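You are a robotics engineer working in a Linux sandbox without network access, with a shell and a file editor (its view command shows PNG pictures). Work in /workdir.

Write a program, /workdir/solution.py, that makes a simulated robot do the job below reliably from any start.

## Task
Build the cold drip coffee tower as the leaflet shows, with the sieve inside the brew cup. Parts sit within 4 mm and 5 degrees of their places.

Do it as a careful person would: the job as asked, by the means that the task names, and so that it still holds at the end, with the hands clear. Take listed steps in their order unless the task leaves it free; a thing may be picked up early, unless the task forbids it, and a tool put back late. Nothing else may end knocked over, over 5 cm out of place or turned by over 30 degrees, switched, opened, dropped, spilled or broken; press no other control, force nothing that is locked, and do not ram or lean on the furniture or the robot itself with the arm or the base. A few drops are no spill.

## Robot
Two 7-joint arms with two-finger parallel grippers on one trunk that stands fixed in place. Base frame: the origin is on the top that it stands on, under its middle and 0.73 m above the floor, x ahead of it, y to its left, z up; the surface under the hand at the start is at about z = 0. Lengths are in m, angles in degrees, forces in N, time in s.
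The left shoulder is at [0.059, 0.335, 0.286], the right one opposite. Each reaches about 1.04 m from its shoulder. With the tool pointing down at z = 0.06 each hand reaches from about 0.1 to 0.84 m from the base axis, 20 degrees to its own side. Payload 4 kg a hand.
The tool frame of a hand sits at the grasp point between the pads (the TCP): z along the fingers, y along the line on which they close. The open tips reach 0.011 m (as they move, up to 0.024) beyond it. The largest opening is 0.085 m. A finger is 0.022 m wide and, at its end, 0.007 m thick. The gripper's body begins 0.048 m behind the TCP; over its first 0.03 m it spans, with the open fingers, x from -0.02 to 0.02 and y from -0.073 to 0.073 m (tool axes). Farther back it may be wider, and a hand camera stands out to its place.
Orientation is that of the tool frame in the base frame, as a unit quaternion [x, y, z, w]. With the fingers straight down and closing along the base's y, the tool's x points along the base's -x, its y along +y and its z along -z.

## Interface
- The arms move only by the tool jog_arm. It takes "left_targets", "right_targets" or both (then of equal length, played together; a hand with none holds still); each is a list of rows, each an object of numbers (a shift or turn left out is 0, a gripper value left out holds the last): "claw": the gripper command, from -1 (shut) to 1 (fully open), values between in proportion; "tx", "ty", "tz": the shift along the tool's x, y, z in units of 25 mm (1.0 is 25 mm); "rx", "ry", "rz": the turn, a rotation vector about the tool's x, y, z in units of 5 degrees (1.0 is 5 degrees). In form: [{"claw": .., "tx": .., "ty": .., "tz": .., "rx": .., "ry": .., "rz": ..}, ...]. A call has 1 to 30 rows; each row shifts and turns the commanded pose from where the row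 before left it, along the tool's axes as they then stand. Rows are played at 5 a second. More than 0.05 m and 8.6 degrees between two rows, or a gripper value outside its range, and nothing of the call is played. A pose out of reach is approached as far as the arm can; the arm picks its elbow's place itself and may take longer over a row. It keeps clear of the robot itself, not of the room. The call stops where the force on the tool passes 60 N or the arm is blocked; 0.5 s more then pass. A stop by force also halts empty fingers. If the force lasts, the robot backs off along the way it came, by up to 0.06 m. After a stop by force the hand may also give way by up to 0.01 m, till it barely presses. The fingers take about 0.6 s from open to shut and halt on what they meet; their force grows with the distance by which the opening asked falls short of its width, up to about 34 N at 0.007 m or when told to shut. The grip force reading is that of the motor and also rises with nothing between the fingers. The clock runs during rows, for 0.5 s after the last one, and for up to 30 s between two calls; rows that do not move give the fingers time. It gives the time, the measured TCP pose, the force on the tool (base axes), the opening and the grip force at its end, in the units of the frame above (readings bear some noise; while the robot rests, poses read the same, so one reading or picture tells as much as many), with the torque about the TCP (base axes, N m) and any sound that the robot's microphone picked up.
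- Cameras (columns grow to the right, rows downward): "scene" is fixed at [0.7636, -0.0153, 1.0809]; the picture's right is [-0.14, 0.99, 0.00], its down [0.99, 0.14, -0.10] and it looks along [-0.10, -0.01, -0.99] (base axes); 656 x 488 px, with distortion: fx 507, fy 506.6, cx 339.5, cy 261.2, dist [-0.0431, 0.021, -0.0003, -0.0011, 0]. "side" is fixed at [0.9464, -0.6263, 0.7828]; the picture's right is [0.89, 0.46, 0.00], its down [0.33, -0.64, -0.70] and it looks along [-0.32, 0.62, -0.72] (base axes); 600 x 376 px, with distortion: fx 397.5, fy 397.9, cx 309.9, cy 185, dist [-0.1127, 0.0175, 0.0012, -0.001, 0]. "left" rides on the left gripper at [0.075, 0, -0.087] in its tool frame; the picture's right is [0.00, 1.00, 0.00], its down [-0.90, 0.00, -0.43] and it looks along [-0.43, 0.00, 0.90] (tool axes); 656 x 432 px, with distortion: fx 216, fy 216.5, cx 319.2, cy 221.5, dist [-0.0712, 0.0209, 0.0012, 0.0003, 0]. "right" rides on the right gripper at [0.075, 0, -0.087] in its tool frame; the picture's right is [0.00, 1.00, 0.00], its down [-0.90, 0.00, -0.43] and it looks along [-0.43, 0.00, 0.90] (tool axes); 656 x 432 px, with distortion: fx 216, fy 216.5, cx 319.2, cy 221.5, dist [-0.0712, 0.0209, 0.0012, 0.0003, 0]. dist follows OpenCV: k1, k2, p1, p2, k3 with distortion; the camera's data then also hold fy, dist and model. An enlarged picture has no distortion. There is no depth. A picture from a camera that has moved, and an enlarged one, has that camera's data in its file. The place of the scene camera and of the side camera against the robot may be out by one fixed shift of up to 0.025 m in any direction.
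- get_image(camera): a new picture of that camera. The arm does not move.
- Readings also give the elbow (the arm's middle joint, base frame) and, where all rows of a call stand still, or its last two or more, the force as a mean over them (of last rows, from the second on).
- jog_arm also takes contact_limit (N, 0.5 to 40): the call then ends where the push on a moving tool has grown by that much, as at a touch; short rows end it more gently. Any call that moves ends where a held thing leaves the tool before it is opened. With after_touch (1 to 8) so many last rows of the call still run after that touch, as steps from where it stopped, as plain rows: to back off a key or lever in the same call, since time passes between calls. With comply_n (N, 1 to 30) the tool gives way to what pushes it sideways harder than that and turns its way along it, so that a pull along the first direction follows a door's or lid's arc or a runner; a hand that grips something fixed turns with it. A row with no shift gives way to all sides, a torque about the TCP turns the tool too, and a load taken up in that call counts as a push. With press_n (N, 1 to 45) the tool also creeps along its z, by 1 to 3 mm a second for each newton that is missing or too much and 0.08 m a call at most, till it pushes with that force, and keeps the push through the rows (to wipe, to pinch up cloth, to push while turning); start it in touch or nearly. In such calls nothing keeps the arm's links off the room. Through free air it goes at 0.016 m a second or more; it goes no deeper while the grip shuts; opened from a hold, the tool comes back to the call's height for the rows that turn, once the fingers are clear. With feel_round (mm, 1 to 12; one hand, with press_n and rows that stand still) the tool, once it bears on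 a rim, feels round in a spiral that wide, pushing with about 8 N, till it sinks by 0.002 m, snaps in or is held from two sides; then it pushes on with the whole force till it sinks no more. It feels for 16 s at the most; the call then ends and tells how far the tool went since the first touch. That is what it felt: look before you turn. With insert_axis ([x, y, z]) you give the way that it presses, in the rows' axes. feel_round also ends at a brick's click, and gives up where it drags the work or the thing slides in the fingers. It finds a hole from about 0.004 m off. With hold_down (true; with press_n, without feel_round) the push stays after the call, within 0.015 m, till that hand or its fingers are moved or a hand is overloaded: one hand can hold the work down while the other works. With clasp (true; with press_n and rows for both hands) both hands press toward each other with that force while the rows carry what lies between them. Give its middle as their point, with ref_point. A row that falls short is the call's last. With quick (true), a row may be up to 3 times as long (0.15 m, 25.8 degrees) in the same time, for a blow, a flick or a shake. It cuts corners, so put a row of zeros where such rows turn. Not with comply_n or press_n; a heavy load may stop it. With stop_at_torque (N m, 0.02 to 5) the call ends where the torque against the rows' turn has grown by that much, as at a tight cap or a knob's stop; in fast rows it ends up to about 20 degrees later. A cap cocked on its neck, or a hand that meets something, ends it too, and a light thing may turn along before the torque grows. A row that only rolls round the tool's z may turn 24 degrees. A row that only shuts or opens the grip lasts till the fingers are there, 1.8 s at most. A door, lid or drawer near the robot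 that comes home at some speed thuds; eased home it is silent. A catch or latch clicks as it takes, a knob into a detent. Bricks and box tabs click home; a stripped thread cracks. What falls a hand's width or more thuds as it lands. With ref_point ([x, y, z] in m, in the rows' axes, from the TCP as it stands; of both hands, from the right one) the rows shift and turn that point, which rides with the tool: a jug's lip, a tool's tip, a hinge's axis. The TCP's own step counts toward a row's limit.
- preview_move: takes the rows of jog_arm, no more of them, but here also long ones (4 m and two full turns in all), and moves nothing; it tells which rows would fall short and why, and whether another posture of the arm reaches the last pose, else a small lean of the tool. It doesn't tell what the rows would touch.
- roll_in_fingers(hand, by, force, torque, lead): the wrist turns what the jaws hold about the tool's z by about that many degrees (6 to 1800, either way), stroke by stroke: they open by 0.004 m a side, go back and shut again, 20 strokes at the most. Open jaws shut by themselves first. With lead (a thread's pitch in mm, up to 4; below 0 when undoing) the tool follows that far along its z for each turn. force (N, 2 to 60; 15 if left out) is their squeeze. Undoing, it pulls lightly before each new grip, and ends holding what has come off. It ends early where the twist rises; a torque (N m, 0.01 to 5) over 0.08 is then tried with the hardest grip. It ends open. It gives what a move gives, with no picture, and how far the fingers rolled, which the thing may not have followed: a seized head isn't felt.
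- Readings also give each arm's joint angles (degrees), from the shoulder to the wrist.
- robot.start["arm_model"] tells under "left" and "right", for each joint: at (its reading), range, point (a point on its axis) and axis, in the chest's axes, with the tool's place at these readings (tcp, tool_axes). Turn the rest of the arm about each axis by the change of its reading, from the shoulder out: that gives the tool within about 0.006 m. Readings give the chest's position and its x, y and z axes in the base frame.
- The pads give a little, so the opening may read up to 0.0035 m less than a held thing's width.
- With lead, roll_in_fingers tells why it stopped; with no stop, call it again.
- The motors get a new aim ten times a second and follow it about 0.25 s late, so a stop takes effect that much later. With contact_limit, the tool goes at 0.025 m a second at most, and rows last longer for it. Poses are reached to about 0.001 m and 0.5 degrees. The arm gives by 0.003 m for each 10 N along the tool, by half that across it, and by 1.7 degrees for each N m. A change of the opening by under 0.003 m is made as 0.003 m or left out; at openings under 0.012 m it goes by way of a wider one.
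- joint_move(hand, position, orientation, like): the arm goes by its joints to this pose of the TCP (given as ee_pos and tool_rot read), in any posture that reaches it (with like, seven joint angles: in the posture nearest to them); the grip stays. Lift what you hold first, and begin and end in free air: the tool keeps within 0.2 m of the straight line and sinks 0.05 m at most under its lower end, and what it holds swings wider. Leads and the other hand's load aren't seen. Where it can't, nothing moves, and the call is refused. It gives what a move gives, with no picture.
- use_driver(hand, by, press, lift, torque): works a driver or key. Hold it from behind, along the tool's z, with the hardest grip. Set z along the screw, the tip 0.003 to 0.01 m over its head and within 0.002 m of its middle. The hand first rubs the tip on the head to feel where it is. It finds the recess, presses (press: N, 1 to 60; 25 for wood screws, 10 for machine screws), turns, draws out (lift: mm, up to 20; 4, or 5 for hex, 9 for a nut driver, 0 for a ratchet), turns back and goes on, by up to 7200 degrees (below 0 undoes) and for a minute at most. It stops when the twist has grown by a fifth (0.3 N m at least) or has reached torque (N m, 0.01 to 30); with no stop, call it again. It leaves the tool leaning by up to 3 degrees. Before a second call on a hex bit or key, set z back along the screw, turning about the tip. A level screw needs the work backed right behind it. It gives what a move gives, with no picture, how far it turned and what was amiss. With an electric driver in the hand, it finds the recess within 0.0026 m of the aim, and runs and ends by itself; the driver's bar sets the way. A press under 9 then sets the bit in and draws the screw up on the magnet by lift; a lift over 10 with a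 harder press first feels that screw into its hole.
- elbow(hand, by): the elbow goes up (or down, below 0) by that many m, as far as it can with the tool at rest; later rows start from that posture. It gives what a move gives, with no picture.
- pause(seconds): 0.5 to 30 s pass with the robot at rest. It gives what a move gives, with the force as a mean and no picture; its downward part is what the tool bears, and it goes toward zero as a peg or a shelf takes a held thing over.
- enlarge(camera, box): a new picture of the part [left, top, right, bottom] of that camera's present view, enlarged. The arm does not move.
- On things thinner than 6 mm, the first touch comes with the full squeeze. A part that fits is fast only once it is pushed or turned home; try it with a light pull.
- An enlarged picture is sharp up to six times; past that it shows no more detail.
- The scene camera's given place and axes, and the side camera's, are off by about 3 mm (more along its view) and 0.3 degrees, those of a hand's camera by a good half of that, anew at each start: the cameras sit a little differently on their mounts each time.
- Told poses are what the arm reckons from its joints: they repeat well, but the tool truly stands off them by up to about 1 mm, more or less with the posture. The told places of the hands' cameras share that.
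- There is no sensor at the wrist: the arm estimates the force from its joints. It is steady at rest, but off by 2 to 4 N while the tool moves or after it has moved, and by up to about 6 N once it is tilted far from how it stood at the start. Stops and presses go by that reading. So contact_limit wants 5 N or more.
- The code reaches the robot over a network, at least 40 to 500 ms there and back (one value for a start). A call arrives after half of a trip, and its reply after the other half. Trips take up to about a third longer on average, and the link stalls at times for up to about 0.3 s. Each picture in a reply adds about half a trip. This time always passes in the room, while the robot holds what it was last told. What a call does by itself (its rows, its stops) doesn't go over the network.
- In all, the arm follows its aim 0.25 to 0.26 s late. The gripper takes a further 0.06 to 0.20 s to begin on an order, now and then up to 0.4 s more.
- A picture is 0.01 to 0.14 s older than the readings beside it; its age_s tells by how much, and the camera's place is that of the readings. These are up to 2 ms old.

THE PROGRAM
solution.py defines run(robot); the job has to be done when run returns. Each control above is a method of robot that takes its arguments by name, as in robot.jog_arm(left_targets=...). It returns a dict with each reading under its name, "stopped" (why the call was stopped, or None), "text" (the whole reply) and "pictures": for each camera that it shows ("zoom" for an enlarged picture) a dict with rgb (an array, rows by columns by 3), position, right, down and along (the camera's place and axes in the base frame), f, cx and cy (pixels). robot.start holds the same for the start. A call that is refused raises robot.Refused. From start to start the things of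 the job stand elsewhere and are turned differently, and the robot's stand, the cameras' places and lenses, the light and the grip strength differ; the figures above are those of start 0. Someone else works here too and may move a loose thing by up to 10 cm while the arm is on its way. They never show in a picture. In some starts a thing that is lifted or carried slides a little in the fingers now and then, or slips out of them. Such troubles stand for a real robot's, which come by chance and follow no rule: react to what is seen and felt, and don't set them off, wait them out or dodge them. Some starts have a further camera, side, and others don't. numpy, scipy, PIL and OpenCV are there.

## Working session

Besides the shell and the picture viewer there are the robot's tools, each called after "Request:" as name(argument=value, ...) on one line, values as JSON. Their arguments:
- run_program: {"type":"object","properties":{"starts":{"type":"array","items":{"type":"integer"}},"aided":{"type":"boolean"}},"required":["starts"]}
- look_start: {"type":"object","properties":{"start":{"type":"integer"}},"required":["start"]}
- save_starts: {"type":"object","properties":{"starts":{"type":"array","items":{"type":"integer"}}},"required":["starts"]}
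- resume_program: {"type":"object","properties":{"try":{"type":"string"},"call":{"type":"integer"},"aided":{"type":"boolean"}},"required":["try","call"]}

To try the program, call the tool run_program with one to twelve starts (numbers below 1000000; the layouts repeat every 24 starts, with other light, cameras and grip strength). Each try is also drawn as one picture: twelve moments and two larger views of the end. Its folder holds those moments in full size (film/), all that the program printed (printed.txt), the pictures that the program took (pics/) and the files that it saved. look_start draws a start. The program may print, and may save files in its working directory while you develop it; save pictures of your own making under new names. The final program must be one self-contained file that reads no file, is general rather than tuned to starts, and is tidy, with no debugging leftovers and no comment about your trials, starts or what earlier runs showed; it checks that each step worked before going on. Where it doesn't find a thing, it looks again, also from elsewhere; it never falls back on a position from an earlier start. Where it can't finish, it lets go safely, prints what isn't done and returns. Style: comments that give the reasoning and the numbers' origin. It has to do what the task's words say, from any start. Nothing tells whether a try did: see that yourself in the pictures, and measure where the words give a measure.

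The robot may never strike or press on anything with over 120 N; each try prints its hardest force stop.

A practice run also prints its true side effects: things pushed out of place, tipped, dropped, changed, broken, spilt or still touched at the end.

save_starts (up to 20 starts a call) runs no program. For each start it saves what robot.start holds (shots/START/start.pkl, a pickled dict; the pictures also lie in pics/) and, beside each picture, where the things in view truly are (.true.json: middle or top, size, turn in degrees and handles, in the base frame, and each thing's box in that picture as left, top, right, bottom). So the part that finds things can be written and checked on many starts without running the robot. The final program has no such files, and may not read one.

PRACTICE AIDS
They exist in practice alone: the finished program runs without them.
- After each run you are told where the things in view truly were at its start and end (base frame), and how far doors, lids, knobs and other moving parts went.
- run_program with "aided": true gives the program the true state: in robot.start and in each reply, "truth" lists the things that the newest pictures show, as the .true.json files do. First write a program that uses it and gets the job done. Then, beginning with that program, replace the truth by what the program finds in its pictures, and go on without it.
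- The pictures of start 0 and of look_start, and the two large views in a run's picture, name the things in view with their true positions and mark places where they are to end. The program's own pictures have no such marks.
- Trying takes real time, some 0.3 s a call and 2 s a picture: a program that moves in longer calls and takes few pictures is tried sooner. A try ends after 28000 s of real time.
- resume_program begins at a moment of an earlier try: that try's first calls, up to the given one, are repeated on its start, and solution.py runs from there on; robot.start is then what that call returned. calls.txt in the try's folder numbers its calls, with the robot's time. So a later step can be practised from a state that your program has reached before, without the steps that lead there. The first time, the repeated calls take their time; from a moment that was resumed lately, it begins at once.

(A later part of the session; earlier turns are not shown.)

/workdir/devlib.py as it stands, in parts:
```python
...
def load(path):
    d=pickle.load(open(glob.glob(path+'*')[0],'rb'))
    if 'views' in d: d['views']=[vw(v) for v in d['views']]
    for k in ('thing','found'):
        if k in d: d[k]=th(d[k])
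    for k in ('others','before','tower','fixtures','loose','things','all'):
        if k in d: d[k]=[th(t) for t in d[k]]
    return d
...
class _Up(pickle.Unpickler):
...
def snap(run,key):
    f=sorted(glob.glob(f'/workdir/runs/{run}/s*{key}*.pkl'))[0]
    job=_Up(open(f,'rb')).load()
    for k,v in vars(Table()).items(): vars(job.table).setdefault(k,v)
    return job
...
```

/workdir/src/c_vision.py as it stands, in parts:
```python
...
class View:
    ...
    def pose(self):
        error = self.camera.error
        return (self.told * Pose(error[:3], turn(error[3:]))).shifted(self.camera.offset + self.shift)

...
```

```bash
cd /workdir; cat src/g_job.py
```

```text
# ---------------------------------------------------------------- the job

# The leaflet's steps: the part, which earlier part of the tower bears it (0 is the base), and the figures of its Place.
# The fingers are too thick to open inside the cup, so the sieve is let go 15 mm over the cup's floor.
STEPS = [(CARAFE, 0, (0, 0, 20), 5),
         *[(LONG_POST, 0, PITCH / MM * way + (0, 0, 6), 14) for way in around(3)],
         (RING, 0, (0, 0, 136), 22),
         (CUP, 5, (0, 0, -23), 32),
         (SIEVE, 6, (0, 0, 4.5), 55.5, 15),
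         (DISH, 6, (0, 0, 53), 7),
         *[(SHORT_POST, post, (0, 0, 139), 13) for post in (2, 3, 4)],
         (RING, 0, (0, 0, 230), 14),
         (RESERVOIR, 12, (0, 0, -20), 29),
         (LID, 13, (0, 0, 97), 7),
         (ROD, 14, (0, 0, -62), 81)]
TRIES = 8  # for each step


class Job:
    def __init__(self, robot):
        readings = dict(robot.start)
        self.arms = [Arm(robot, name, readings) for name in HANDS]
        self.scene = Camera(robot, "scene")
        self.table = Table()
        self.plan = Planner(self.table, self.arms)
        self.mat = None  # low and high corner
        self.origin = None  # where the part in hand was taken from
        self.failures = 0  # at the present step

    # ---- moving

    def go(self, arm, goal, within=6 * MM):
        *stops, goal = self.plan.route(arm, goal)
        stride = 28 * MM if arm.load else 45 * MM
        for stop in stops:
            if min(norm(stop.p - arm.pose.p) + 0.1 * norm(turn_between(stop.R, arm.pose.R)), norm(stop.p - goal.p)) > 3 * MM:
                arm.move(stop, stride, max(within, 6 * MM))
        arm.move(goal, stride, within)

    @staticmethod
    def parking(arm):
        """High beside the arm's own end of the mat, where it hides nothing from the scene camera."""
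        return Pose((0.42, arm.side * 0.52, 0.34), turn(UP * arm.side * 150 * DEG) @ DOWN)

    def park(self, arm):
        goal = self.parking(arm)
        if arm.load:
            goal = Pose(goal.p, arm.pose.R)
        if norm(arm.pose.p - goal.p) > 30 * MM:
            self.go(arm, goal, 25 * MM)

    # ---- finding things

    def places(self, margin):
        return tiles(self.mat[0] - (margin, margin, 0), self.mat[1] + (margin, margin, 0))

    def scene_views(self, margin):
        """Enlarged pictures along the mat, which overlap by more than a ring's width."""
        low, high = self.mat
        reach = (high[0] - low[0]) / 2 + margin + 70 * MM
        middles = np.linspace(low[1] + 0.1 - margin, high[1] - 0.1 + margin, 2 + int((high[1] - low[1]) / 0.3))
        return [self.scene.look(camera_pose(self.scene.lens), ((low[0] + high[0]) / 2, y, low[2]) + reach * around(12),
                                [arm.hand for arm in self.arms]) for y in middles]

    def measure_mat(self, view):
        self.scene.mat, points = find_mat(view)
        self.mat = np.percentile(points, (0.5, 99.5), axis=0)

    def learn_hand(self, arm, base):
        """Looks at the base with the hand turned four ways, which parts the camera's error from the base's place."""
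        # Nothing as laid out stands higher than 0.17 m.
        over = Pose(base.pose.p * (1, 1, 0) + UP * 0.22, DOWN)
        turns = over * spins(24)
        views = []
        for roll, pitch in ((-135, 0), (-45, 12), (45, 0), (135, -12)):
            tool = turns[np.argmin(np.abs(arm.posture(turns)[3] + arm.side * roll * DEG))]
            if not views:
                arm.move(tool.raised_to(0.3))
            arm.move(tool.twisted(np.r_[0, 0, 0, tool.R[:, 1] * pitch * DEG], base.middle))
            if not views:
                wide = arm.look(base.surroundings(70 * MM))
                arm.camera.mat = find_mat(wide)[0]
                base, _ = locate([wide], base, (), spans((45, 45, 0)), leeway(base, (2, 2, 2), 0, 3), True)
            views.append(arm.look(base.surroundings(10 * MM)))
        base = Thing(BASE, Pose(base.pose.p, frame_on(UP, base.pose.R[:, 0])).raised_to(MAT))
        base = calibrate(views, base, leeway(base, (5, 5, 2), 0, 3))
        arm.move(arm.pose.raised_to(0.3))
        arm.move(self.parking(arm), within=25 * MM)
        if min(agreement([view], [base], ()) for view in views) < LIKELY:
            raise Trouble("the base is not where it was seen")
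        return base

    def get_ready(self):
        """Finds the base, ties the three cameras together on it, and finds the parts."""
        for arm in self.arms:
            arm.move(arm.pose.raised_to(max(arm.pose.p[2], 0.34)), within=25 * MM)
            arm.move(self.parking(arm), within=25 * MM)
        for camera in (self.scene, *(arm.camera for arm in self.arms)):
            camera.offset, camera.error = np.zeros(3), np.zeros(6)
        whole = self.scene.look(camera_pose(self.scene.lens))
        self.measure_mat(whole)
        views = self.scene_views(0)
        seen, value = self.table.find(BASE, views, self.places(0))
        if value < LIKELY:
            raise Trouble("the base is not in sight")
        left = self.learn_hand(self.arms[0], Thing(BASE, seen.pose.raised_to(MAT)))
        right = self.learn_hand(self.arms[1], left)
        if norm(left.pose.p - right.pose.p) > 8 * MM:
            raise Trouble("the base has been moved")
        base = Thing(BASE, Pose((left.pose.p + right.pose.p) / 2, frame_on(UP, left.pose.R[:, 0] + right.pose.R[:, 0])))
        for camera, own in ((self.arms[0].camera, left), (self.arms[1].camera, right), (self.scene, seen)):
            camera.offset = base.pose.p - own.pose.p
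        self.table.tower, self.table.level = [base], base.pose.p[2]
        self.measure_mat(whole)
        self.table.gather(views, self.places(0))
        self.table.note_fixtures(views, self.places(0))
        self.table.gather(views, self.places(0), FALLEN)

    def survey(self):
        """Checks every loose part from above, and looks for any that is missing: from above, then with the hands."""
        table = self.table
        for arm in self.arms:
            self.park(arm)
        margin = 0.1
        views = self.scene_views(margin)
        for thing in table.confirm(views, [thing for thing in table.loose if all(arm.load is not thing for arm in self.arms)]):
            table.loose.remove(thing)
        view = best_view(views, table.tower[0].middle)
        if agreement([view], table.tower, table.loose) < LIKELY:
            moved = spun([view], search([view], table.tower, (), spans((110, 110, 0))), ())
            if agreement([view], moved, table.loose) > LIKELY:
                for thing, there in zip(table.tower, moved):
                    thing.pose = there.pose
        table.gather(views, self.places(margin))
        table.gather(views, self.places(margin), FALLEN)
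        low, high = self.mat
        for y in np.linspace(low[1] + 0.05, high[1] - 0.05, 5):
            arm = self.arms[int(y < 0)]
            if not table.missing() or arm.load:
                continue
            centre = np.array([(low[0] + high[0]) / 2, y, table.level])
            self.park(self.plan.other(arm))
            self.go(arm, self.plan.vantage(arm, centre, centre + 0.42 * UP + 0.12 * around(8), np.zeros(8)), 25 * MM)
            view = arm.look(centre + 0.3 * around(12))
            table.gather([view], [place for place in self.places(margin) if abs(place[1] - y) < 0.16], FALLEN)

    # ---- taking

    def inspect(self, arm, thing, tool):
        """Measures the thing from two sides, ending over it, and checks that its neighbours are where they were."""
        table = self.table
        hover = tool.shifted(-tool.axis * HOVER)
        asides = hover.shifted(70 * MM * around(8) + 20 * MM * UP)
        eyes = (asides * arm.mount).p
        parallax = angle(eyes - thing.middle, (hover * arm.mount).p - thing.middle)
        hidden = [1 - in_sight(thing.skin, eye, [Hand(pose, arm.opening), *table.things(thing)]).mean()
                  for eye, pose in zip(eyes, asides)]
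        costs = (np.maximum(arm.strain(asides) - 0.5, 0) * 2 + hidden - parallax
                 + np.maximum(1 - table.clearance(asides.at(arm.skin)) / (25 * MM), 0) * 2)
        self.go(arm, asides[np.argmin(costs)])
        views = [arm.look(thing.surroundings(20 * MM))]
        self.go(arm, hover)
        views.append(arm.look(thing.surroundings(20 * MM)))
        others = table.things(thing)
        if thing.upright:
            coarse, fine = leeway(thing, (12, 12, 10), 0, 4), leeway(thing, (2, 2, 2), 1, 2)
        else:
            coarse, fine = leeway(thing, (12, 12, 15), 18, 6), leeway(thing, (2, 2, 2), 4, 2)
        found, _ = locate(views, thing, others, coarse, fine)
        if not thing.upright:
            found, _ = locate(views, found, others, leeway(found, (2, 2, 2), 4, 2), fine)
        if min(likeness([view], found, others) for view in views) < LIKELY:
            table.mirages.append(thing)
            raise Lost(thing, "is not where it was seen")
        thing.pose = found.pose
        near = [other for other in table.loose if other is not thing and norm(other.middle - thing.middle) < 0.19]
        if near and self.failures < 3:
            for other in table.confirm([arm.look(np.concatenate([other.surroundings(15 * MM) for other in near]))], near):
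                raise Lost(other, "has been moved")

    def take(self, choice, place):
        """Grips the chosen part and lifts it clear. The choice is made anew where a closer look speaks against it."""
        for _ in range(3):
            arm, thing, grasp, spin = choice
            self.park(self.plan.other(arm))
            arm.grip(grasp.width + 2 * grasp.slack)
            planned = (thing.pose * spin * grasp.pose)[0]
            self.inspect(arm, thing, planned)
            tool = (thing.pose * spin * grasp.pose)[0]
            if angle(tool.axis, planned.axis) < 8 * DEG and self.plan.taking(arm, thing, grasp, spin)[1] is not None:
                break
            choice = self.plan.choose([thing], place)
            if choice is None:
                raise Trouble(f"there is no way to take the {thing.shape.name}")
        else:
            raise Trouble(f"the {thing.shape.name} looks different each time")
        back = tool.shifted(-tool.axis * HOVER)
        if norm(back.p - arm.pose.p) > 5 * MM:
            arm.move(back)
        arm.move(tool.shifted(-tool.axis * 50 * MM), 15 * MM, 0.8 * MM)
        view = arm.look(thing.surroundings(10 * MM))
        if locate([view], thing, self.table.things(thing), spans((2, 2, 0)), spans((1, 1, 1)), count=1)[1] < LIKELY:
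            arm.move(back, 15 * MM)
            raise Lost(thing, "has just been moved")
        if arm.feel(tool, 4.5 * MM) > 3 * MM:
            arm.move(back, 15 * MM)
            raise Trouble(f"the hand met something on its way to the {thing.shape.name}")
        arm.move(tool, within=1 * MM)
        arm.grip(0)
        if abs(arm.opening - grasp.width) > 4.5 * MM:
            arm.grip(grasp.width + 2 * grasp.slack)
            arm.move(back, 15 * MM)
            raise Lost(thing, "was not between the fingers")
        self.origin = arm.pinched(thing).pose
        arm.load, arm.in_hand, arm.held_width = thing, arm.pose.inverse() * self.origin, arm.opening
        arm.move(arm.pose.shifted(UP * 35 * MM), 7 * MM)
        return arm

    # ---- setting down

    def register(self, views):
        """Lines the views up on the tower, so that a part is measured against it and not against the arms.

        What the views agree on is taken to be a move of the tower itself, which is returned.
        """
        tower, others = self.table.tower, self.table.things(*self.table.tower)
        about, fits = tower[0].middle, []
        for start in (tower, search(views, tower, others, spans((5, 5, 0)))):
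            twist = refine(views, start, others, leeway(tower[0], (1, 1, 1), 0, 0.3)) * (1, 1, 0, 0, 0, 1)
            fits.append([thing.twisted(twist, start[0].middle) for thing in start])
        found = max(fits, key=lambda fit: agreement(views, fit, others) + 0.04 * (fit is fits[0]))
        for view in views:
            view.shift = -refine([view], found, others, spans((0.7, 0.7, 1)))[:3]
        if agreement(views, found, others) < LIKELY:
            raise Trouble("the tower is not where it was seen")
        for thing, there in zip(tower, found):
            thing.pose = there.pose
        return tower[0].middle - about

    def sight(self, arm, thing, place, shift, lean):
        """Measures the part with both hands' cameras; it may be so far out (mm, degrees). Tells whether it was seen."""
        table = self.table
        anchors = table.tower if place.support in table.tower else []
        near = np.concatenate([thing.surroundings(shift * MM)] + [anchor.skin for anchor in anchors])
        near = near[(norm(near - place.pose.p - UP * place.entry) < 0.09) | (np.arange(len(near)) < len(thing.skin))]
        views = [one.look(near, [self.plan.other(one).hand]) for one in (arm, self.plan.other(arm))]
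        moved = self.register(views) if anchors else 0
        if arm.load:
            # Between the pads a part can slide and swing, but hardly move across them. A ring's rim has more play.
            guess, ring = arm.pinched(thing), lean / 3 if thing.shape.holes else 0
            coarse = spans((shift, 2, shift), (ring, lean, ring), arm.pose.R)
            fine = spans((1.5, 1, 1.5), (2, 2, 2) if ring else (0.7, 2, 0.7), arm.pose.R)
        else:
            guess = Thing(thing.shape, thing.pose.shifted(moved))
            coarse, fine = leeway(guess, (shift, shift, shift), lean), leeway(guess, (1.5, 1.5, 1.5), 2, 2)
        found, value = locate(views, guess, table.things(thing), coarse, fine)
        if value > LIKELY:
            thing.pose = found.pose
            if arm.load:
                arm.in_hand = arm.pose.inverse() * thing.pose
        return value > LIKELY

    @staticmethod
    def seat(thing, place):
        """The thing's pose at the place, turned about its axis as little as it may be."""
        seat = place.pose
        R = turn(swing(thing.pose.axis, seat.axis)) @ thing.pose.R
        if thing.shape.holes:
            R = seat.R @ turn(UP * 120 * DEG * np.round(turn_between(seat.R, R)[2] / (120 * DEG)))
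        return Pose(seat.p, R)

    def miss(self, thing, place, lift):
        """How far any point of the thing is from where it would be so high over its seat."""
        return norm(thing.skin - self.seat(thing, place).shifted(UP * lift).at(thing.shape.skin)).max()

    def aim(self, arm, place, lift):
        return self.seat(arm.load, place).shifted(UP * lift) * arm.in_hand.inverse()

    def insert(self, arm, place, dither):
        """Lines the held part up just over its mouth and lowers it in. Tells whether it has got down to its seat."""
        thing, over = arm.load, place.entry + 6 * MM
        for _ in range(4):
            arm.move(self.aim(arm, place, over), 8 * MM, 1 * MM)
            if not self.sight(arm, thing, place, 6, 5) and not self.sight(arm, thing, place, 22, 14):
                return False
            if self.miss(thing, place, over) < 2.5 * MM:
                break
        else:
            return False
        arm.move(self.aim(arm, place, over - 2 * MM).shifted(dither), within=0.6 * MM)
        left = arm.feel(self.aim(arm, place, place.drop).shifted(dither), 2 * MM)
        if self.sight(arm, thing, place, 5, 5):
            left = max(thing.middle[2] - place.pose.p[2] - place.drop - thing.shape.height / 2,
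                       self.miss(thing, place, place.drop) - 2 * MM)
        return left < 3 * MM

    def let_go(self, arm, release):
        arm.load = None
        arm.grip(arm.held_width + 2 * release)
        arm.move(arm.pose.shifted(-arm.pose.axis * 25 * MM), 6 * MM)
        arm.move(arm.pose.shifted(-arm.pose.axis * (HOVER - 25 * MM)), 20 * MM)

    def put(self, arm, place):
        """Sets the held part in its place, lets go and checks that it sits there."""
        thing, watcher = arm.load, self.plan.other(arm)
        _, tool = self.plan.setting(arm, thing, arm.in_hand.inverse(), round(arm.held_width, 3), place)
        if tool is None:
            self.put_back(arm)
            raise Trouble(f"the {thing.shape.name} was held badly")
        self.park(watcher)
        self.go(arm, tool.shifted(UP * (place.entry - place.drop + ARRIVAL)))
        self.go(watcher, self.plan.watch_pose(arm, place), 25 * MM)
        watcher.grip(WIDEST)
        # A second and third attempt are a little to either side, in case the pictures mislead.
        for dither in (np.zeros(3), np.zeros(3), *(1.2 * MM * around(3))):
            if not self.sight(arm, thing, place, 22, 14):
                raise Trouble(f"the {thing.shape.name} is not seen in the hand")
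            if self.insert(arm, place, dither):
                break
            arm.move(arm.pose.shifted(UP * (place.pose.p[2] + place.entry + 15 * MM - thing.pose.p[2])), 6 * MM)
        else:
            raise Trouble(f"the {thing.shape.name} does not go in")
        # The play of the joints would add up from storey to storey, so a part is eased toward the base's own axis.
        off = (self.table.tower[0].middle - thing.middle) * (1, 1, 0)
        if 0.7 * MM < norm(off) < 5 * MM:
            arm.move(arm.pose.shifted(unit(off) * min(norm(off), 2 * MM)))
        self.let_go(arm, place.release)
        self.check(arm, thing, place)

    def check(self, arm, thing, place):
        """Makes sure that the part sits in its place. The cup hides the sieve from all but a view from above."""
        seat = self.seat(thing, place)
        for attempt in range(3):
            thing.pose = seat
            if attempt:
                eyes = thing.middle + 0.3 * UP + 0.05 * attempt * around(8)
                self.go(arm, self.plan.vantage(arm, thing.middle, eyes, np.zeros(8)), 25 * MM)
            seen = self.sight(arm, thing, place, 4, 3) or self.sight(arm, thing, place, 12, 15)
            if seen and self.miss(thing, place, 0) < 3.5 * MM:
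                # Of the measured pose only the play to the side is kept; the rest follows from what bears the part.
                thing.pose = Pose(np.r_[thing.middle[:2], place.pose.p[2]], place.pose.R)
                return
        raise Trouble(f"the {thing.shape.name} does not sit right") if seen else Lost(thing, "is not in its place")

    def put_back(self, arm):
        """Sets the held part down where it was taken. If it stood in a hole, it feels round for that."""
        tool = self.origin * arm.in_hand.inverse()
        self.go(arm, tool.shifted(UP * 45 * MM))
        for dither in (np.zeros(3), *(3 * MM * around(6)), np.zeros(3)):
            arm.move(arm.pose.raised_to(tool.p[2] + 45 * MM), 8 * MM)
            arm.move(tool.shifted(dither + UP * 40 * MM), within=1 * MM)
            if arm.feel(tool.shifted(dither), 4 * MM) < 6 * MM:
                break
        self.let_go(arm, 4 * MM)

    # ---- the steps

    def holder(self):
        return next((arm for arm in self.arms if arm.load), None)

    def free_spot(self, thing):
        """The roomiest spot on the mat near the thing, within easy reach."""
        low, high = self.mat
        spots = thing.middle + lattice(spans((200, 200, 0)), 20 * MM, 0)[:, :3]
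        spots[:, 2] = self.table.level
        inset = np.array([1, 1, 0]) * (thing.shape.radius + 15 * MM)
        spots = spots[np.all((spots > low + inset)[:, :2] & (spots < high - inset)[:, :2], 1)]
        room = self.table.clearance(spots[:, None] + thing.shape.skin, [thing])
        best = np.argmax(np.minimum(room, 40 * MM) - 0.05 * norm(spots - thing.middle) - 0.1 * np.maximum(spots[:, 0] - 0.62, 0))
        return Place(Thing(thing.shape, Pose(spots[best])), (0, 0, 0), 0)

    def bring(self, shape, place):
        """Brings a part of that shape to the place. One that no single grasp suits is first stood upright on the mat."""
        arm = self.holder()
        if arm and arm.load.shape is not shape:
            self.put_back(arm)
            arm = None
        if not arm:
            things = [thing for thing in self.table.loose if thing.shape is shape]
            if not things:
                self.table.mirages.clear()
                raise Trouble(f"no {shape.name} is found")
            choice = self.plan.choose(things, place)
            if not choice:
                spot = self.free_spot(things[0])
                first = self.plan.choose(things[:1], spot)
                if first:
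                    self.put(self.take(first, spot), spot)
                    choice = self.plan.choose(things, place)
            if not choice:
                raise Trouble(f"there is no way to take the {shape.name}")
            arm = self.take(choice, place)
        thing = arm.load
        self.put(arm, place)
        return thing

    def secure_reservoir(self):
        """The reservoir cannot stand on its spout; off its stand it leans on other parts or may fall on them."""
        stand = self.table.stand
        reservoirs = [thing for thing in self.table.loose if thing.shape is RESERVOIR]
        if stand and reservoirs and norm(reservoirs[0].pose.p - stand.pose.p) > 10 * MM:
            self.bring(RESERVOIR, Place(stand, (0, 0, 1), 16))
            self.survey()

    def next_step(self):
        shape, support, *figures = STEPS[len(self.table.tower) - 1]
        if len(self.table.tower) == 1 and self.failures < 3:
            self.secure_reservoir()
        thing = self.bring(shape, Place(self.table.tower[support], *figures))
        self.table.loose.remove(thing)
        self.table.tower.append(thing)

    def build(self):
        """Goes through the steps; after any trouble it takes stock of the table and goes on from what it finds."""
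        stale = False
        while len(self.table.tower) <= len(STEPS) and self.failures < TRIES:
            try:
                if not self.table.tower:
                    self.get_ready()
                    stale = bool(self.table.missing())
                if stale:
                    self.survey()
                self.next_step()
                stale, self.failures = False, 0
            except Trouble as trouble:
                print(f"Trouble: {trouble}.")
                if isinstance(trouble, Lost) and trouble.thing in self.table.loose:
                    self.table.loose.remove(trouble.thing)
                stale, self.failures = True, self.failures + 1
            self.plan.whim = 0.7 * max(0, self.failures - 1)

    def finish(self):
        for arm in self.arms:
            try:
                if arm.load:
                    self.put_back(arm)
                if self.table.tower:
                    self.park(arm)
            except Trouble as trouble:
                print(f"Trouble: {trouble}.")
        undone = [step[0].name for step in STEPS[max(len(self.table.tower) - 1, 0):]]
        print("Not in place: " + ", ".join(undone) + "." if undone else "The tower is built.")


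def run(robot):
    job = Job(robot)
    job.build()
    job.finish()
```

```bash
cd /workdir; cat devlib.py; cat sm.py; cat ed.py; free -m; nproc; df -h . | tail -1; ls runs/016_start11 | head -50; cat runs/016_start0/printed.txt | head; tail -5 runs/016_start0/log.txt
```

```text
import pickle,glob,json,sys,time,os
for f in sorted(glob.glob('/workdir/src/*.py')): exec(compile(open(f).read(),f,'exec'))
from PIL import Image,ImageDraw
np.set_printoptions(precision=4,suppress=True,linewidth=200)
def overlay(view,things,others=(),up=1,gamma=0.7,label='',sp=5):
    im=cv2.resize((view.rgb**gamma*255).astype(np.uint8),None,fx=up,fy=up,interpolation=cv2.INTER_CUBIC)
    if things:
        pts,tg=view.marks(things,others,sp); px=view.project(pts)
        m,_,w=view.misses(pts,tg,things[0].middle,2.5)
        for p,cc in zip(px,w):
            cv2.circle(im,tuple(np.round(((p+0.5)*up-0.5)*16).astype(int)),int(12*up**0.5),(0,0,255) if cc>0.4 else (255,0,0),-1,cv2.LINE_AA,4)
    cv2.putText(im,label,(3,14),0,0.5,(255,255,0),1)
    return im
def sheet(ims,cols,out='pics/m.png',maxw=2000):
    w=max(i.shape[1] for i in ims);h=max(i.shape[0] for i in ims)
    W=np.zeros((h*((len(ims)+cols-1)//cols),w*cols,3),np.uint8)
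    for k,i in enumerate(ims): W[h*(k//cols):h*(k//cols)+i.shape[0],w*(k%cols):w*(k%cols)+i.shape[1]]=i
    W=Image.fromarray(W)
    if W.width>maxw: W=W.resize((maxw,int(W.height*maxw/W.width)),Image.LANCZOS)
    W.save(out)
def fitcircle(views,thing,r,z,freez=True,reach=6,others=()):
    pose=thing.pose
    for rc in(reach,4,3,2,2):
        A=[];B=[]
        for v in views:
            w=around(90); P=pose.at(UP*z+r*w)
            # visibility is judged at the model's nearest corner
            c=thing.shape.outline[np.argmin(norm(thing.shape.outline-(r,z)))]
            ok=v.shows(pose.at(UP*c[1]+c[0]*w),[thing,*others])&v.frames(P)
            P=P[ok];w=w[ok]@pose.R.T
            if not len(P): continue
            m,S,W=v.misses(P,np.cross(pose.axis,w),pose.p,rc); g=S[:,:3]; W=np.sqrt(W)
            A.append(np.c_[(g*w).sum(1),g@pose.axis]*W[:,None]);B.append(m*W)
        if not A: return None
        A=np.concatenate(A);B=np.concatenate(B)
        if not freez: A[:,1]=0
        x=np.linalg.solve(A.T@A+np.eye(2)*1e5,A.T@B); r+=x[0];z+=x[1]
    return round(float(r*1000),2),round(float(z*1000),2),round(float(np.std(B-A@x)),2),len(B)

SHAPES={s.name:s for s in (BASE,CARAFE,LONG_POST,RING,CUP,SIEVE,DISH,SHORT_POST,RESERVOIR,LID,ROD,STAND,RACK,BLOCK,BARS)}
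TRUE={'long post':LONG_POST,'short post':SHORT_POST,'wooden ring':RING,'small carafe':CARAFE,'steel brew cup':CUP,'coffee sieve':SIEVE,'white drip dish':DISH,'blue water reservoir':RESERVOIR,'reservoir lid':LID,'brass valve rod':ROD}
class FakeRobot:
    def __init__(s,start): s.start=start
def shot(n,cam='scene',up=1):
    st=pickle.load(open(f'/workdir/shots/{n}/start.pkl','rb')); p=dict(st['pictures'][cam]); c=Camera(FakeRobot(st),cam)
    K=np.array([[p['f'],0,p['cx']],[0,p.get('fy',p['f']),p['cy']],[0,0,1]]); h,w=p['rgb'].shape[:2]
    N=np.array([[p['f']*up,0,(p['cx']+.5)*up-.5],[0,p['f']*up,(p['cy']+.5)*up-.5],[0,0,1]])
    m=cv2.initUndistortRectifyMap(K,np.array(p.get('dist',[0]*5),float),None,N,(int(w*up),int(h*up)),cv2.CV_32FC1)
    p.update(rgb=cv2.remap(np.asarray(p['rgb']),*m,cv2.INTER_CUBIC),f=N[0,0],cx=N[0,2],cy=N[1,2])
    truth=json.load(open(f'/workdir/shots/{n}/pics/000_{cam}.true.json'))['things']
    return View(p,c),truth,st
def true_things(truth):
    out=[]
    for t in truth:
        s=TRUE.get(t['name'])
        if s and t['tilt']<3: out.append(Thing(s,Pose((*t['centre'][:2],t['foot_top_z'][0]),turn(UP*np.pi))))
    return out
class Cam: pass
def th(t): return Thing(SHAPES[t[0]],Pose(t[1],t[2]))
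def vw(d,cams=None):
    c=(cams or {}).get(d['name']) or Cam(); c.name=d['name']; c.error=d['error']; c.offset=d['offset']; c.mat=d['mat']
    hands=[]
    for p,R,lo,hi in d['hands']:
        h=Hand(Pose(p,R),0.05); h.low,h.high=lo,hi; hands.append(h)
    p=dict(d['pic']); p['rgb']=cv2.imdecode(p['rgb'],cv2.IMREAD_UNCHANGED)
    v=View(p,c,hands); v.shift=d['shift']; return v
def load(path):
    d=pickle.load(open(glob.glob(path+'*')[0],'rb'))
    if 'views' in d: d['views']=[vw(v) for v in d['views']]
    for k in ('thing','found'):
        if k in d: d[k]=th(d[k])
    for k in ('others','before','tower','fixtures','loose','things','all'):
        if k in d: d[k]=[th(t) for t in d[k]]
    return d
def zoom(run,n,cam):
    p=json.load(open(f'/workdir/runs/{run}/pics/{n:03d}_zoom.json')); p={k:np.array(v) if isinstance(v,list) else v for k,v in p.items()}
    p['rgb']=np.array(Image.open(f'/workdir/runs/{run}/pics/{n:03d}_zoom.png').convert('RGB')); return View(p,cam)
def blank(name='left'):
    c=Cam(); c.name=name; c.error=np.zeros(6); c.offset=np.zeros(3); c.mat=np.array([.62,.66,.59]); return c
import io
class _Up(pickle.Unpickler):
    def persistent_load(self, i):
        if i[0] == 'robot': return None
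        if i[0] == 'image': return np.zeros(i[1], np.uint8)
        if i[0] == 'class': return globals()[i[1]]
        return next(s for s in globals().values() if isinstance(s, Shape) and s.name == i[1])
def snap(run,key):
    f=sorted(glob.glob(f'/workdir/runs/{run}/s*{key}*.pkl'))[0]
    job=_Up(open(f,'rb')).load()
    for k,v in vars(Table()).items(): vars(job.table).setdefault(k,v)
    return job
def desc(t): return '%s %s tilt %.1f' % (t.shape.name, np.round(t.pose.p * 1000, 1), angle(t.pose.axis, UP) / DEG)
# sm.py RUN : compact summary of all starts of a run
import sys,glob,re,numpy as np
for d in sorted(glob.glob(f'/workdir/runs/{sys.argv[1]}_*'),key=lambda s:int(s.split('start')[-1])):
    try: L=open(d+'/log.txt').read().split('\n')
    except OSError: continue
    pl=[l for l in L if 'PLACED' in l]
    print('==',d.split('/')[-1],len(pl),'placed',[l for l in L if 'END' in l], 'insertFalse',sum('insert False' in l for l in L))
    last='ready'
    for l in L:
        if 'PLACED' in l: last=' '.join(l.split()[2:4]).split('[')[0]
        if re.search('TROUBLE|TEXT|Traceback|Error|insert False',l): print('   ',l[:150],'| after',last)
def sub(f,a,b,n=1):
    f='/workdir/src/'+f; s=open(f).read(); assert s.count(a)>=1,(f,a); assert n==0 or s.count(a)==n,(f,a,s.count(a)); open(f,'w').write(s.replace(a,b))
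def between(f,a,b,new):
    f='/workdir/src/'+f; s=open(f).read(); assert s.count(a)==1,(f,a,s.count(a)); i=s.index(a); j=s.index(b,i); open(f,'w').write(s[:i]+new+s[j:])
               total        used        free      shared  buff/cache   available
Mem:            3984         368        3242          13         606        3616
Swap:              0           0           0
2
/dev/vda        252G  3.6G   78G   5% /
calls.txt
d001_gather.pkl
d002_gather.pkl
d003_loc_carafe.pkl
d004_loc_carafe.pkl
d005_loc_carafe.pkl
d006_loc_carafe.pkl
d007_loc_carafe.pkl
d008_loc_carafe.pkl
d009_loc_long_post.pkl
d010_loc_long_post.pkl
d011_loc_long_post.pkl
d012_loc_long_post.pkl
d013_loc_long_post.pkl
d014_loc_long_post.pkl
d015_loc_long_post.pkl
d016_loc_long_post.pkl
d017_loc_long_post.pkl
d018_loc_long_post.pkl
d019_loc_long_post.pkl
d020_loc_long_post.pkl
d021_loc_long_post.pkl
d022_loc_long_post.pkl
d023_loc_long_post.pkl
d024_loc_long_post.pkl
d025_loc_long_post.pkl
d026_loc_long_post.pkl
d027_loc_ring.pkl
d028_loc_ring.pkl
d029_loc_ring.pkl
d030_loc_ring.pkl
d031_loc_ring.pkl
d032_loc_ring.pkl
d033_loc_cup.pkl
d034_loc_cup.pkl
d035_loc_cup.pkl
d036_loc_cup.pkl
d037_loc_cup.pkl
d038_loc_cup.pkl
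d039_loc_sieve.pkl
d040_loc_sieve.pkl
d041_loc_sieve.pkl
d042_loc_sieve.pkl
d043_loc_sieve.pkl
d044_loc_sieve.pkl
d045_loc_sieve.pkl
d046_loc_dish.pkl
d047_loc_dish.pkl
d048_loc_dish.pkl
d049_loc_dish.pkl
  37.7 calibrate left base [550.2 -25.4   7.8] tilt 0.0 [ 1.49 -0.38 -2.07] [-0.35 -0.09 -0.02] [0.82 0.87 0.83 0.86] [-0.11 -0.05  0.07] [ 0.01  0.14 -0.18] [ 0.12 -0.09  0.04] [-0.02 -0.01  0.08]
```

View /workdir/start0/pics/000_scene.png

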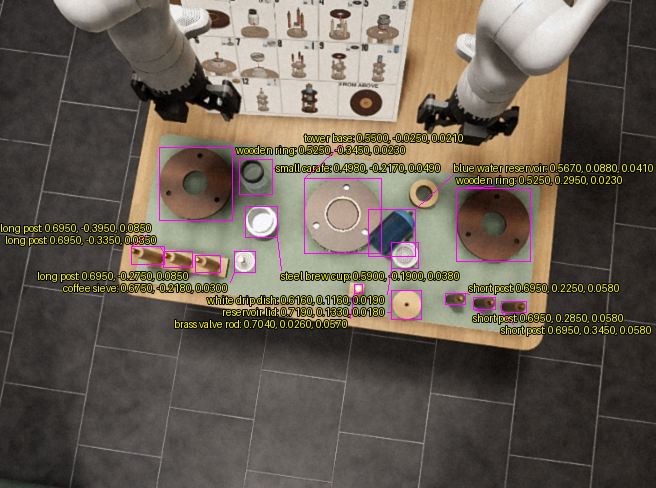

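View /workdir/start0/pics/000_side.png

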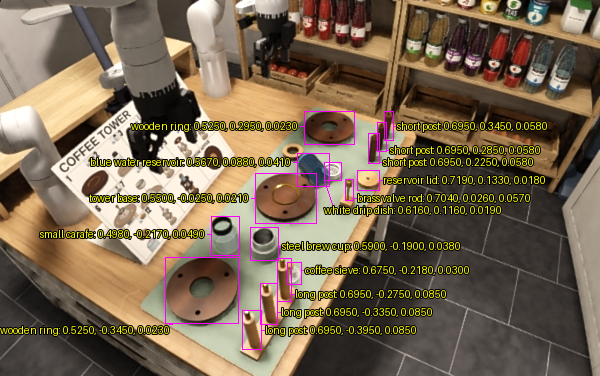

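```bash
cd /workdir; ls runs/016_start6 | grep -v '^d[0-9]' | tr '\n' ' '; ls runs/016_start6/pics | tail -5; ls runs/016_start6/pics | wc -l; du -sh runs/016_start6; cat runs/016_start6/printed.txt; tail -25 runs/016_start6/log.txt | cut -c1-220; cat shots/0/pics/000_scene.true.json | head -c 900
```

```text
calls.txt film film.png log.txt pics printed.txt s0033_ready.pkl s0071_survey.pkl s0110_step1.pkl s0147_step2.pkl s0187_step3.pkl s0225_step4.pkl s0262_step5.pkl s0301_step6.pkl s0340_step7.pkl s0379_step8.pkl s0414_step9.pkl s0451_step10.pkl s0489_step11.pkl s0528_step12.pkl s0567_step13.pkl s0603_step14.pkl s0644_step15.pkl solution.py 690_zoom.png
695_zoom.json
695_zoom.png
696_zoom.json
696_zoom.png
426
148M	runs/016_start6
The tower is built.
1160.7   locate d090 lid [548.2 -25.6 315.7] tilt 0.7 moved [-0.62 -0.29 -0.41] 1.1deg agr [0.88 0.79] shifts [-0.48 -0.2  -0.45] [-0.49 -0.56  1.25] 0.4s
1160.7   insert True miss 1.0
1167.0   grip left 67.9 -> 68.0 0.0
1172.3   locate d091 lid [547.9 -25.9 315.4] tilt 0.4 moved [-0.7  -0.35  0.08] 0.4deg agr [0.93 0.88] shifts [-0.02 -0.05  0.01] [-0.16 -0.07  1.42] 0.4s
1172.3 PLACED lid [547.9 -26.  315.3] tilt 0.0 cpu 12 real 1918
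1172.3 SNAP s0603_step14.pkl
1172.3 CHOOSE ('left', 'rod [705.   25.5   6.6] tilt 0.0', 'tilt 30', array([  4.72,   0.  , 109.68]), 'slack', 0.008, 'cost 3.31') 4.7s
1187.9     move right [ 0.42 -0.52  0.34] err 2.6 mm 0.54 deg j [-35  14  -9  85   3  82  55] pred [ -4  82 -54] strain 0.00
1189.2   grip left 32.0 -> 32.1 0.1
1198.0   locate d092 rod [704.5  25.4   9.4] tilt 0.7 moved [-0.77  0.3   2.75] 0.7deg agr [0.74 0.78] shifts [0. 0. 0.] [0. 0. 0.] 0.4s
1203.4   locate d093 rod [704.4  25.1   6.7] tilt 0.7 moved [-0.12 -0.31 -2.61] 0.0deg agr [0.9] shifts [0. 0. 0.] 0.1s
1207.0   feel left left 1.6 F [1.1 1.1 2.2] j [ 10  55  -7  64 -28  50  77] 
1210.6   grip left 0.0 -> 15.7 31.8
1229.7   grip right 85.0 -> 85.3 0.0
1229.7   locate d094 rod [548.9 -26.2 362.5] tilt 0.4 moved [ 0.42 -0.36 -1.63] 0.2deg agr [0.79 0.85] shifts [-0.01 -0.06 -0.27] [0.44 0.23 1.29] 0.4s
1234.7   locate d095 rod [547.9 -26.9 340.5] tilt 0.2 moved [-0.17 -0.25  0.2 ] 0.1deg agr [0.82 0.84] shifts [-0.12 -0.01  0.  ] [0.41 0.12 1.17] 0.5s
1251.1   feel left left 0.9 F [1.2 1.5 3.4] j [ 38  19   8  81 -11  52  18] 
1251.1   locate d096 rod [546.9 -25.  252.8] tilt 0.5 moved [-0.71 -0.03 -0.92] 0.7deg agr [0.8  0.69] shifts [ 0.22 -0.17 -0.77] [-0.78 -1.15  1.16] 0.3s
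1251.1   insert True miss 2.5
1256.4   grip left 23.7 -> 24.3 0.0
1261.4   locate d097 rod [546.6 -26.8 254.4] tilt 0.5 moved [-0.45 -0.42  1.13] 0.5deg agr [0.76 0.63] shifts [-0.36 -0.46 -0.29] [-0.16 -0.7   1.47] 0.4s
1261.4 PLACED rod [546.9 -27.2 253.3] tilt 0.0 cpu 14 real 2037
1261.4 SNAP s0644_step15.pkl
1267.9     move left [0.42 0.52 0.34] err 2.4 mm 0.33 deg j [-1 14 36 86 -8 82 67] pred [-8 82 66] strain 0.00
1272.1 END real 2043
{"time_s": 0.0, "things": [{"name": "long post", "centre": [0.695, -0.275, 0.085], "size": [0.022, 0.022, 0.152], "yaw": 90.0, "tilt": 0, "foot_top_z": [0.009, 0.161], "box": [195, 255, 220, 272]}, {"name": "short post", "centre": [0.695, 0.225, 0.058], "size": [0.022, 0.022, 0.099], "yaw": 90.0, "tilt": 0, "foot_top_z": [0.008, 0.107], "box": [445, 293, 465, 304]}, {"name": "long post", "centre": [0.695, -0.335, 0.085], "size": [0.022, 0.022, 0.152], "yaw": 90.0, "tilt": 0, "foot_top_z": [0.009, 0.161], "box": [163, 251, 192, 267]}, {"name": "short post", "centre": [0.695, 0.285, 0.058], "size": [0.022, 0.022, 0.099], "yaw": 90.0, "tilt": 0, "foot_top_z": [0.008, 0.107], "box": [473, 297, 495, 309]}, {"name": "long post", "centre": [0.695, -0.395, 0.085], "size": [0.022, 0.022, 0.152], "yaw": 90.0, "tilt": 0, "foot_top_z": [0.009, 0.161], "box": [131, 246, 164, 264]}, {"name": "short po
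```

```bash
cd /workdir; cat > drift.py <<'E'
from devlib import *
for run in sys.argv[1:]:
    print(run)
    prev=None; row=[]
    for k in range(1,16):
        try: j=snap(run,'step%d.'%k if False else 'step%d'%k) if k>1 else _Up(open(sorted(glob.glob(f'/workdir/runs/{run}/s*_step1.pkl'))[0],'rb')).load()
        except IndexError: break
        b=j.table.tower[0].pose.p; t=j.table.tower[-1]
        if prev is None: prev=b.copy()
        row.append('%s b(%+.1f,%+.1f)'%(t.shape.name[:4],*((b-prev)[:2]*1000))+(' t(%+.1f,%+.1f)'%tuple((t.middle-prev)[:2]*1000) if 'post' not in t.shape.name else ''))
    print('   ',prev*1000,' | '.join(row))
E
python drift.py 015_start3 015_start4 015_start7 016_start5 016_start6 016_start8 016_start12 016_start13; ls runs/016_start6/film; ls runs/016_start6/pics | grep true | head -3
```

```text
015_start3
00_0s.png
01_67s.png
02_96s.png
03_169s.png
04_237s.png
05_300s.png
06_418s.png
07_516s.png
08_727s.png
09_996s.png
10_1109s.png
11_1272s.pngTraceback (most recent call last):
  File "/workdir/drift.py", line 6, in <module>
    try: j=snap(run,'step%d.'%k if False else 'step%d'%k) if k>1 else _Up(open(sorted(glob.glob(f'/workdir/runs/{run}/s*_step1.pkl'))[0],'rb')).load()
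                                                                      ^^^
NameError: name '_Up' is not defined. Did you mean: 'CUP'?
```

```bash
cd /workdir; cat > drift.py <<'E'
from devlib import *
for run in sys.argv[1:]:
    print(run)
    prev=None; row=[]
    for k in range(1,16):
        try: j=snap(run,'step%d.'%k)
        except IndexError: continue
        b=j.table.tower[0].pose.p; t=j.table.tower[-1]
        if prev is None: prev=b.copy()
        row.append('%s(%+.1f,%+.1f)'%(t.shape.name[:4],*((b-prev)[:2]*1000))+('t(%+.1f,%+.1f)'%tuple((t.middle-prev)[:2]*1000) if 'post' not in t.shape.name else ''))
    if row: print('   ',prev*1000,' '.join(row))
E
sed -i 's|s\*{key}\*.pkl|s*{key}*pkl|' devlib.py
python drift.py 015_start3 016_start5 016_start6 016_start8 016_start12 016_start13
```

```text
015_start3
    [550.5609 -25.3011   8.0861] cara(+0.0,+0.0)t(+0.1,+0.0) long(-0.5,+0.0) long(-0.3,-0.4) long(-0.1,+0.2) ring(+0.1,-0.2)t(+0.3,+0.4) cup(-0.2,-0.5)t(+0.3,+0.6) siev(-0.9,-1.0)t(-1.0,-0.8) dish(-1.6,+1.0)t(-2.1,+2.3) shor(-1.8,+0.6) shor(-0.9,-1.1) shor(-1.4,-0.3) ring(-1.4,-0.5)t(-1.4,-0.2) rese(-0.7,-0.6)t(-1.0,-0.7) lid(-1.4,-0.3)t(-2.0,+0.2) rod(-2.7,-0.4)t(-4.1,+0.4)
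016_start5
    [549.6682  74.7803   7.7453] cara(+0.0,+0.0)t(-0.5,-0.1) long(+0.2,+0.4) long(+0.4,+0.1) long(+0.4,+0.6) ring(-0.3,+0.4)t(-0.1,+0.6) cup(-0.1,+1.0)t(+0.4,+1.3) siev(-0.4,+0.5)t(-0.6,+1.4) dish(-0.2,+0.3)t(-0.3,+0.7) shor(-0.1,+0.7) shor(-0.2,+0.1) shor(+0.1,-0.1) ring(-0.2,+0.8)t(+0.1,+0.8) rese(-0.5,+0.4)t(-0.8,+0.1) lid(-0.6,+0.7)t(-1.2,+0.5) rod(-0.6,+0.9)t(-0.5,+1.3)
016_start6
    [550.1931 -25.1557   8.2739] cara(+0.0,+0.0)t(+0.5,-0.7) long(-0.3,-0.2) long(-0.6,-0.5) long(+0.2,-0.6) ring(+0.1,-0.5)t(+0.3,-0.5) cup(-0.3,+0.0)t(-0.7,-0.6) siev(-0.2,-0.3)t(-0.6,-0.0) dish(-0.5,-0.7)t(-0.8,-0.4) shor(-0.6,-0.5) shor(-0.5,-0.6) shor(-0.2,-0.5) ring(-1.1,-0.5)t(-0.9,-0.6) rese(-0.9,-0.7)t(-1.1,-0.6) lid(-1.3,-0.6)t(-2.3,-0.8) rod(-1.9,-1.3)t(-3.3,-2.0)
016_start8
    [549.5222 -25.1117   8.19  ] cara(+0.0,+0.0)t(+0.0,-0.4) long(+0.0,+0.1) long(-0.5,-0.6) long(+0.5,-0.1) ring(-0.3,-0.7)t(+0.5,-1.0) cup(-0.1,+0.1)t(+0.2,+0.2) siev(+0.2,-0.1)t(+0.6,-1.0) dish(+0.0,-0.6)t(+0.6,-0.4) shor(-0.8,-0.5) shor(+0.0,-0.7) shor(+0.2,-0.3) ring(+0.2,-0.6)t(+0.8,-0.8) rese(-0.4,+0.2)t(-0.6,+0.2) lid(-1.0,-0.6)t(-1.1,-0.8) rod(-1.8,-0.4)t(-1.7,-0.0)
016_start12
    [549.8555 -74.5643   8.1595] cara(+0.0,+0.0)t(+0.5,+0.0) long(-0.4,-0.3) long(-0.2,-0.4) long(-0.0,-0.2) ring(-0.5,-0.8)t(-0.6,-0.8) cup(-0.6,-0.3)t(-0.7,-0.3) siev(-0.5,-0.2)t(-0.3,+0.7) dish(-0.5,-0.7)t(-0.6,-0.3) shor(-0.6,-1.7) shor(-0.4,-1.8) shor(-0.5,-1.6) ring(-0.8,-1.2)t(-0.9,-1.1) rese(-0.7,-0.7)t(-1.3,-0.6) lid(-0.9,-1.5)t(-1.1,-1.4) rod(-0.7,-1.6)t(-0.2,-0.4)
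016_start13
    [549.9243  75.1888   7.2033] cara(+0.0,+0.0)t(+0.8,+0.8) long(+0.3,+0.6) long(-0.6,+0.8) long(-0.6,+1.0) ring(-0.8,+1.2)t(-1.0,+1.2) cup(-0.7,+1.5)t(-1.8,+1.5) siev(-1.0,+1.3)t(-1.5,+2.1) dish(-1.1,+1.2)t(-2.0,+1.1) shor(-1.1,+1.4) shor(-0.7,+0.8) shor(-0.7,+0.7) ring(-1.2,+0.6)t(-1.0,+0.3) rese(-1.1,+0.3)t(-1.4,+0.0) lid(-1.4,+0.8)t(-1.4,+1.0) rod(-1.8,+0.4)t(-1.6,+1.0)
```

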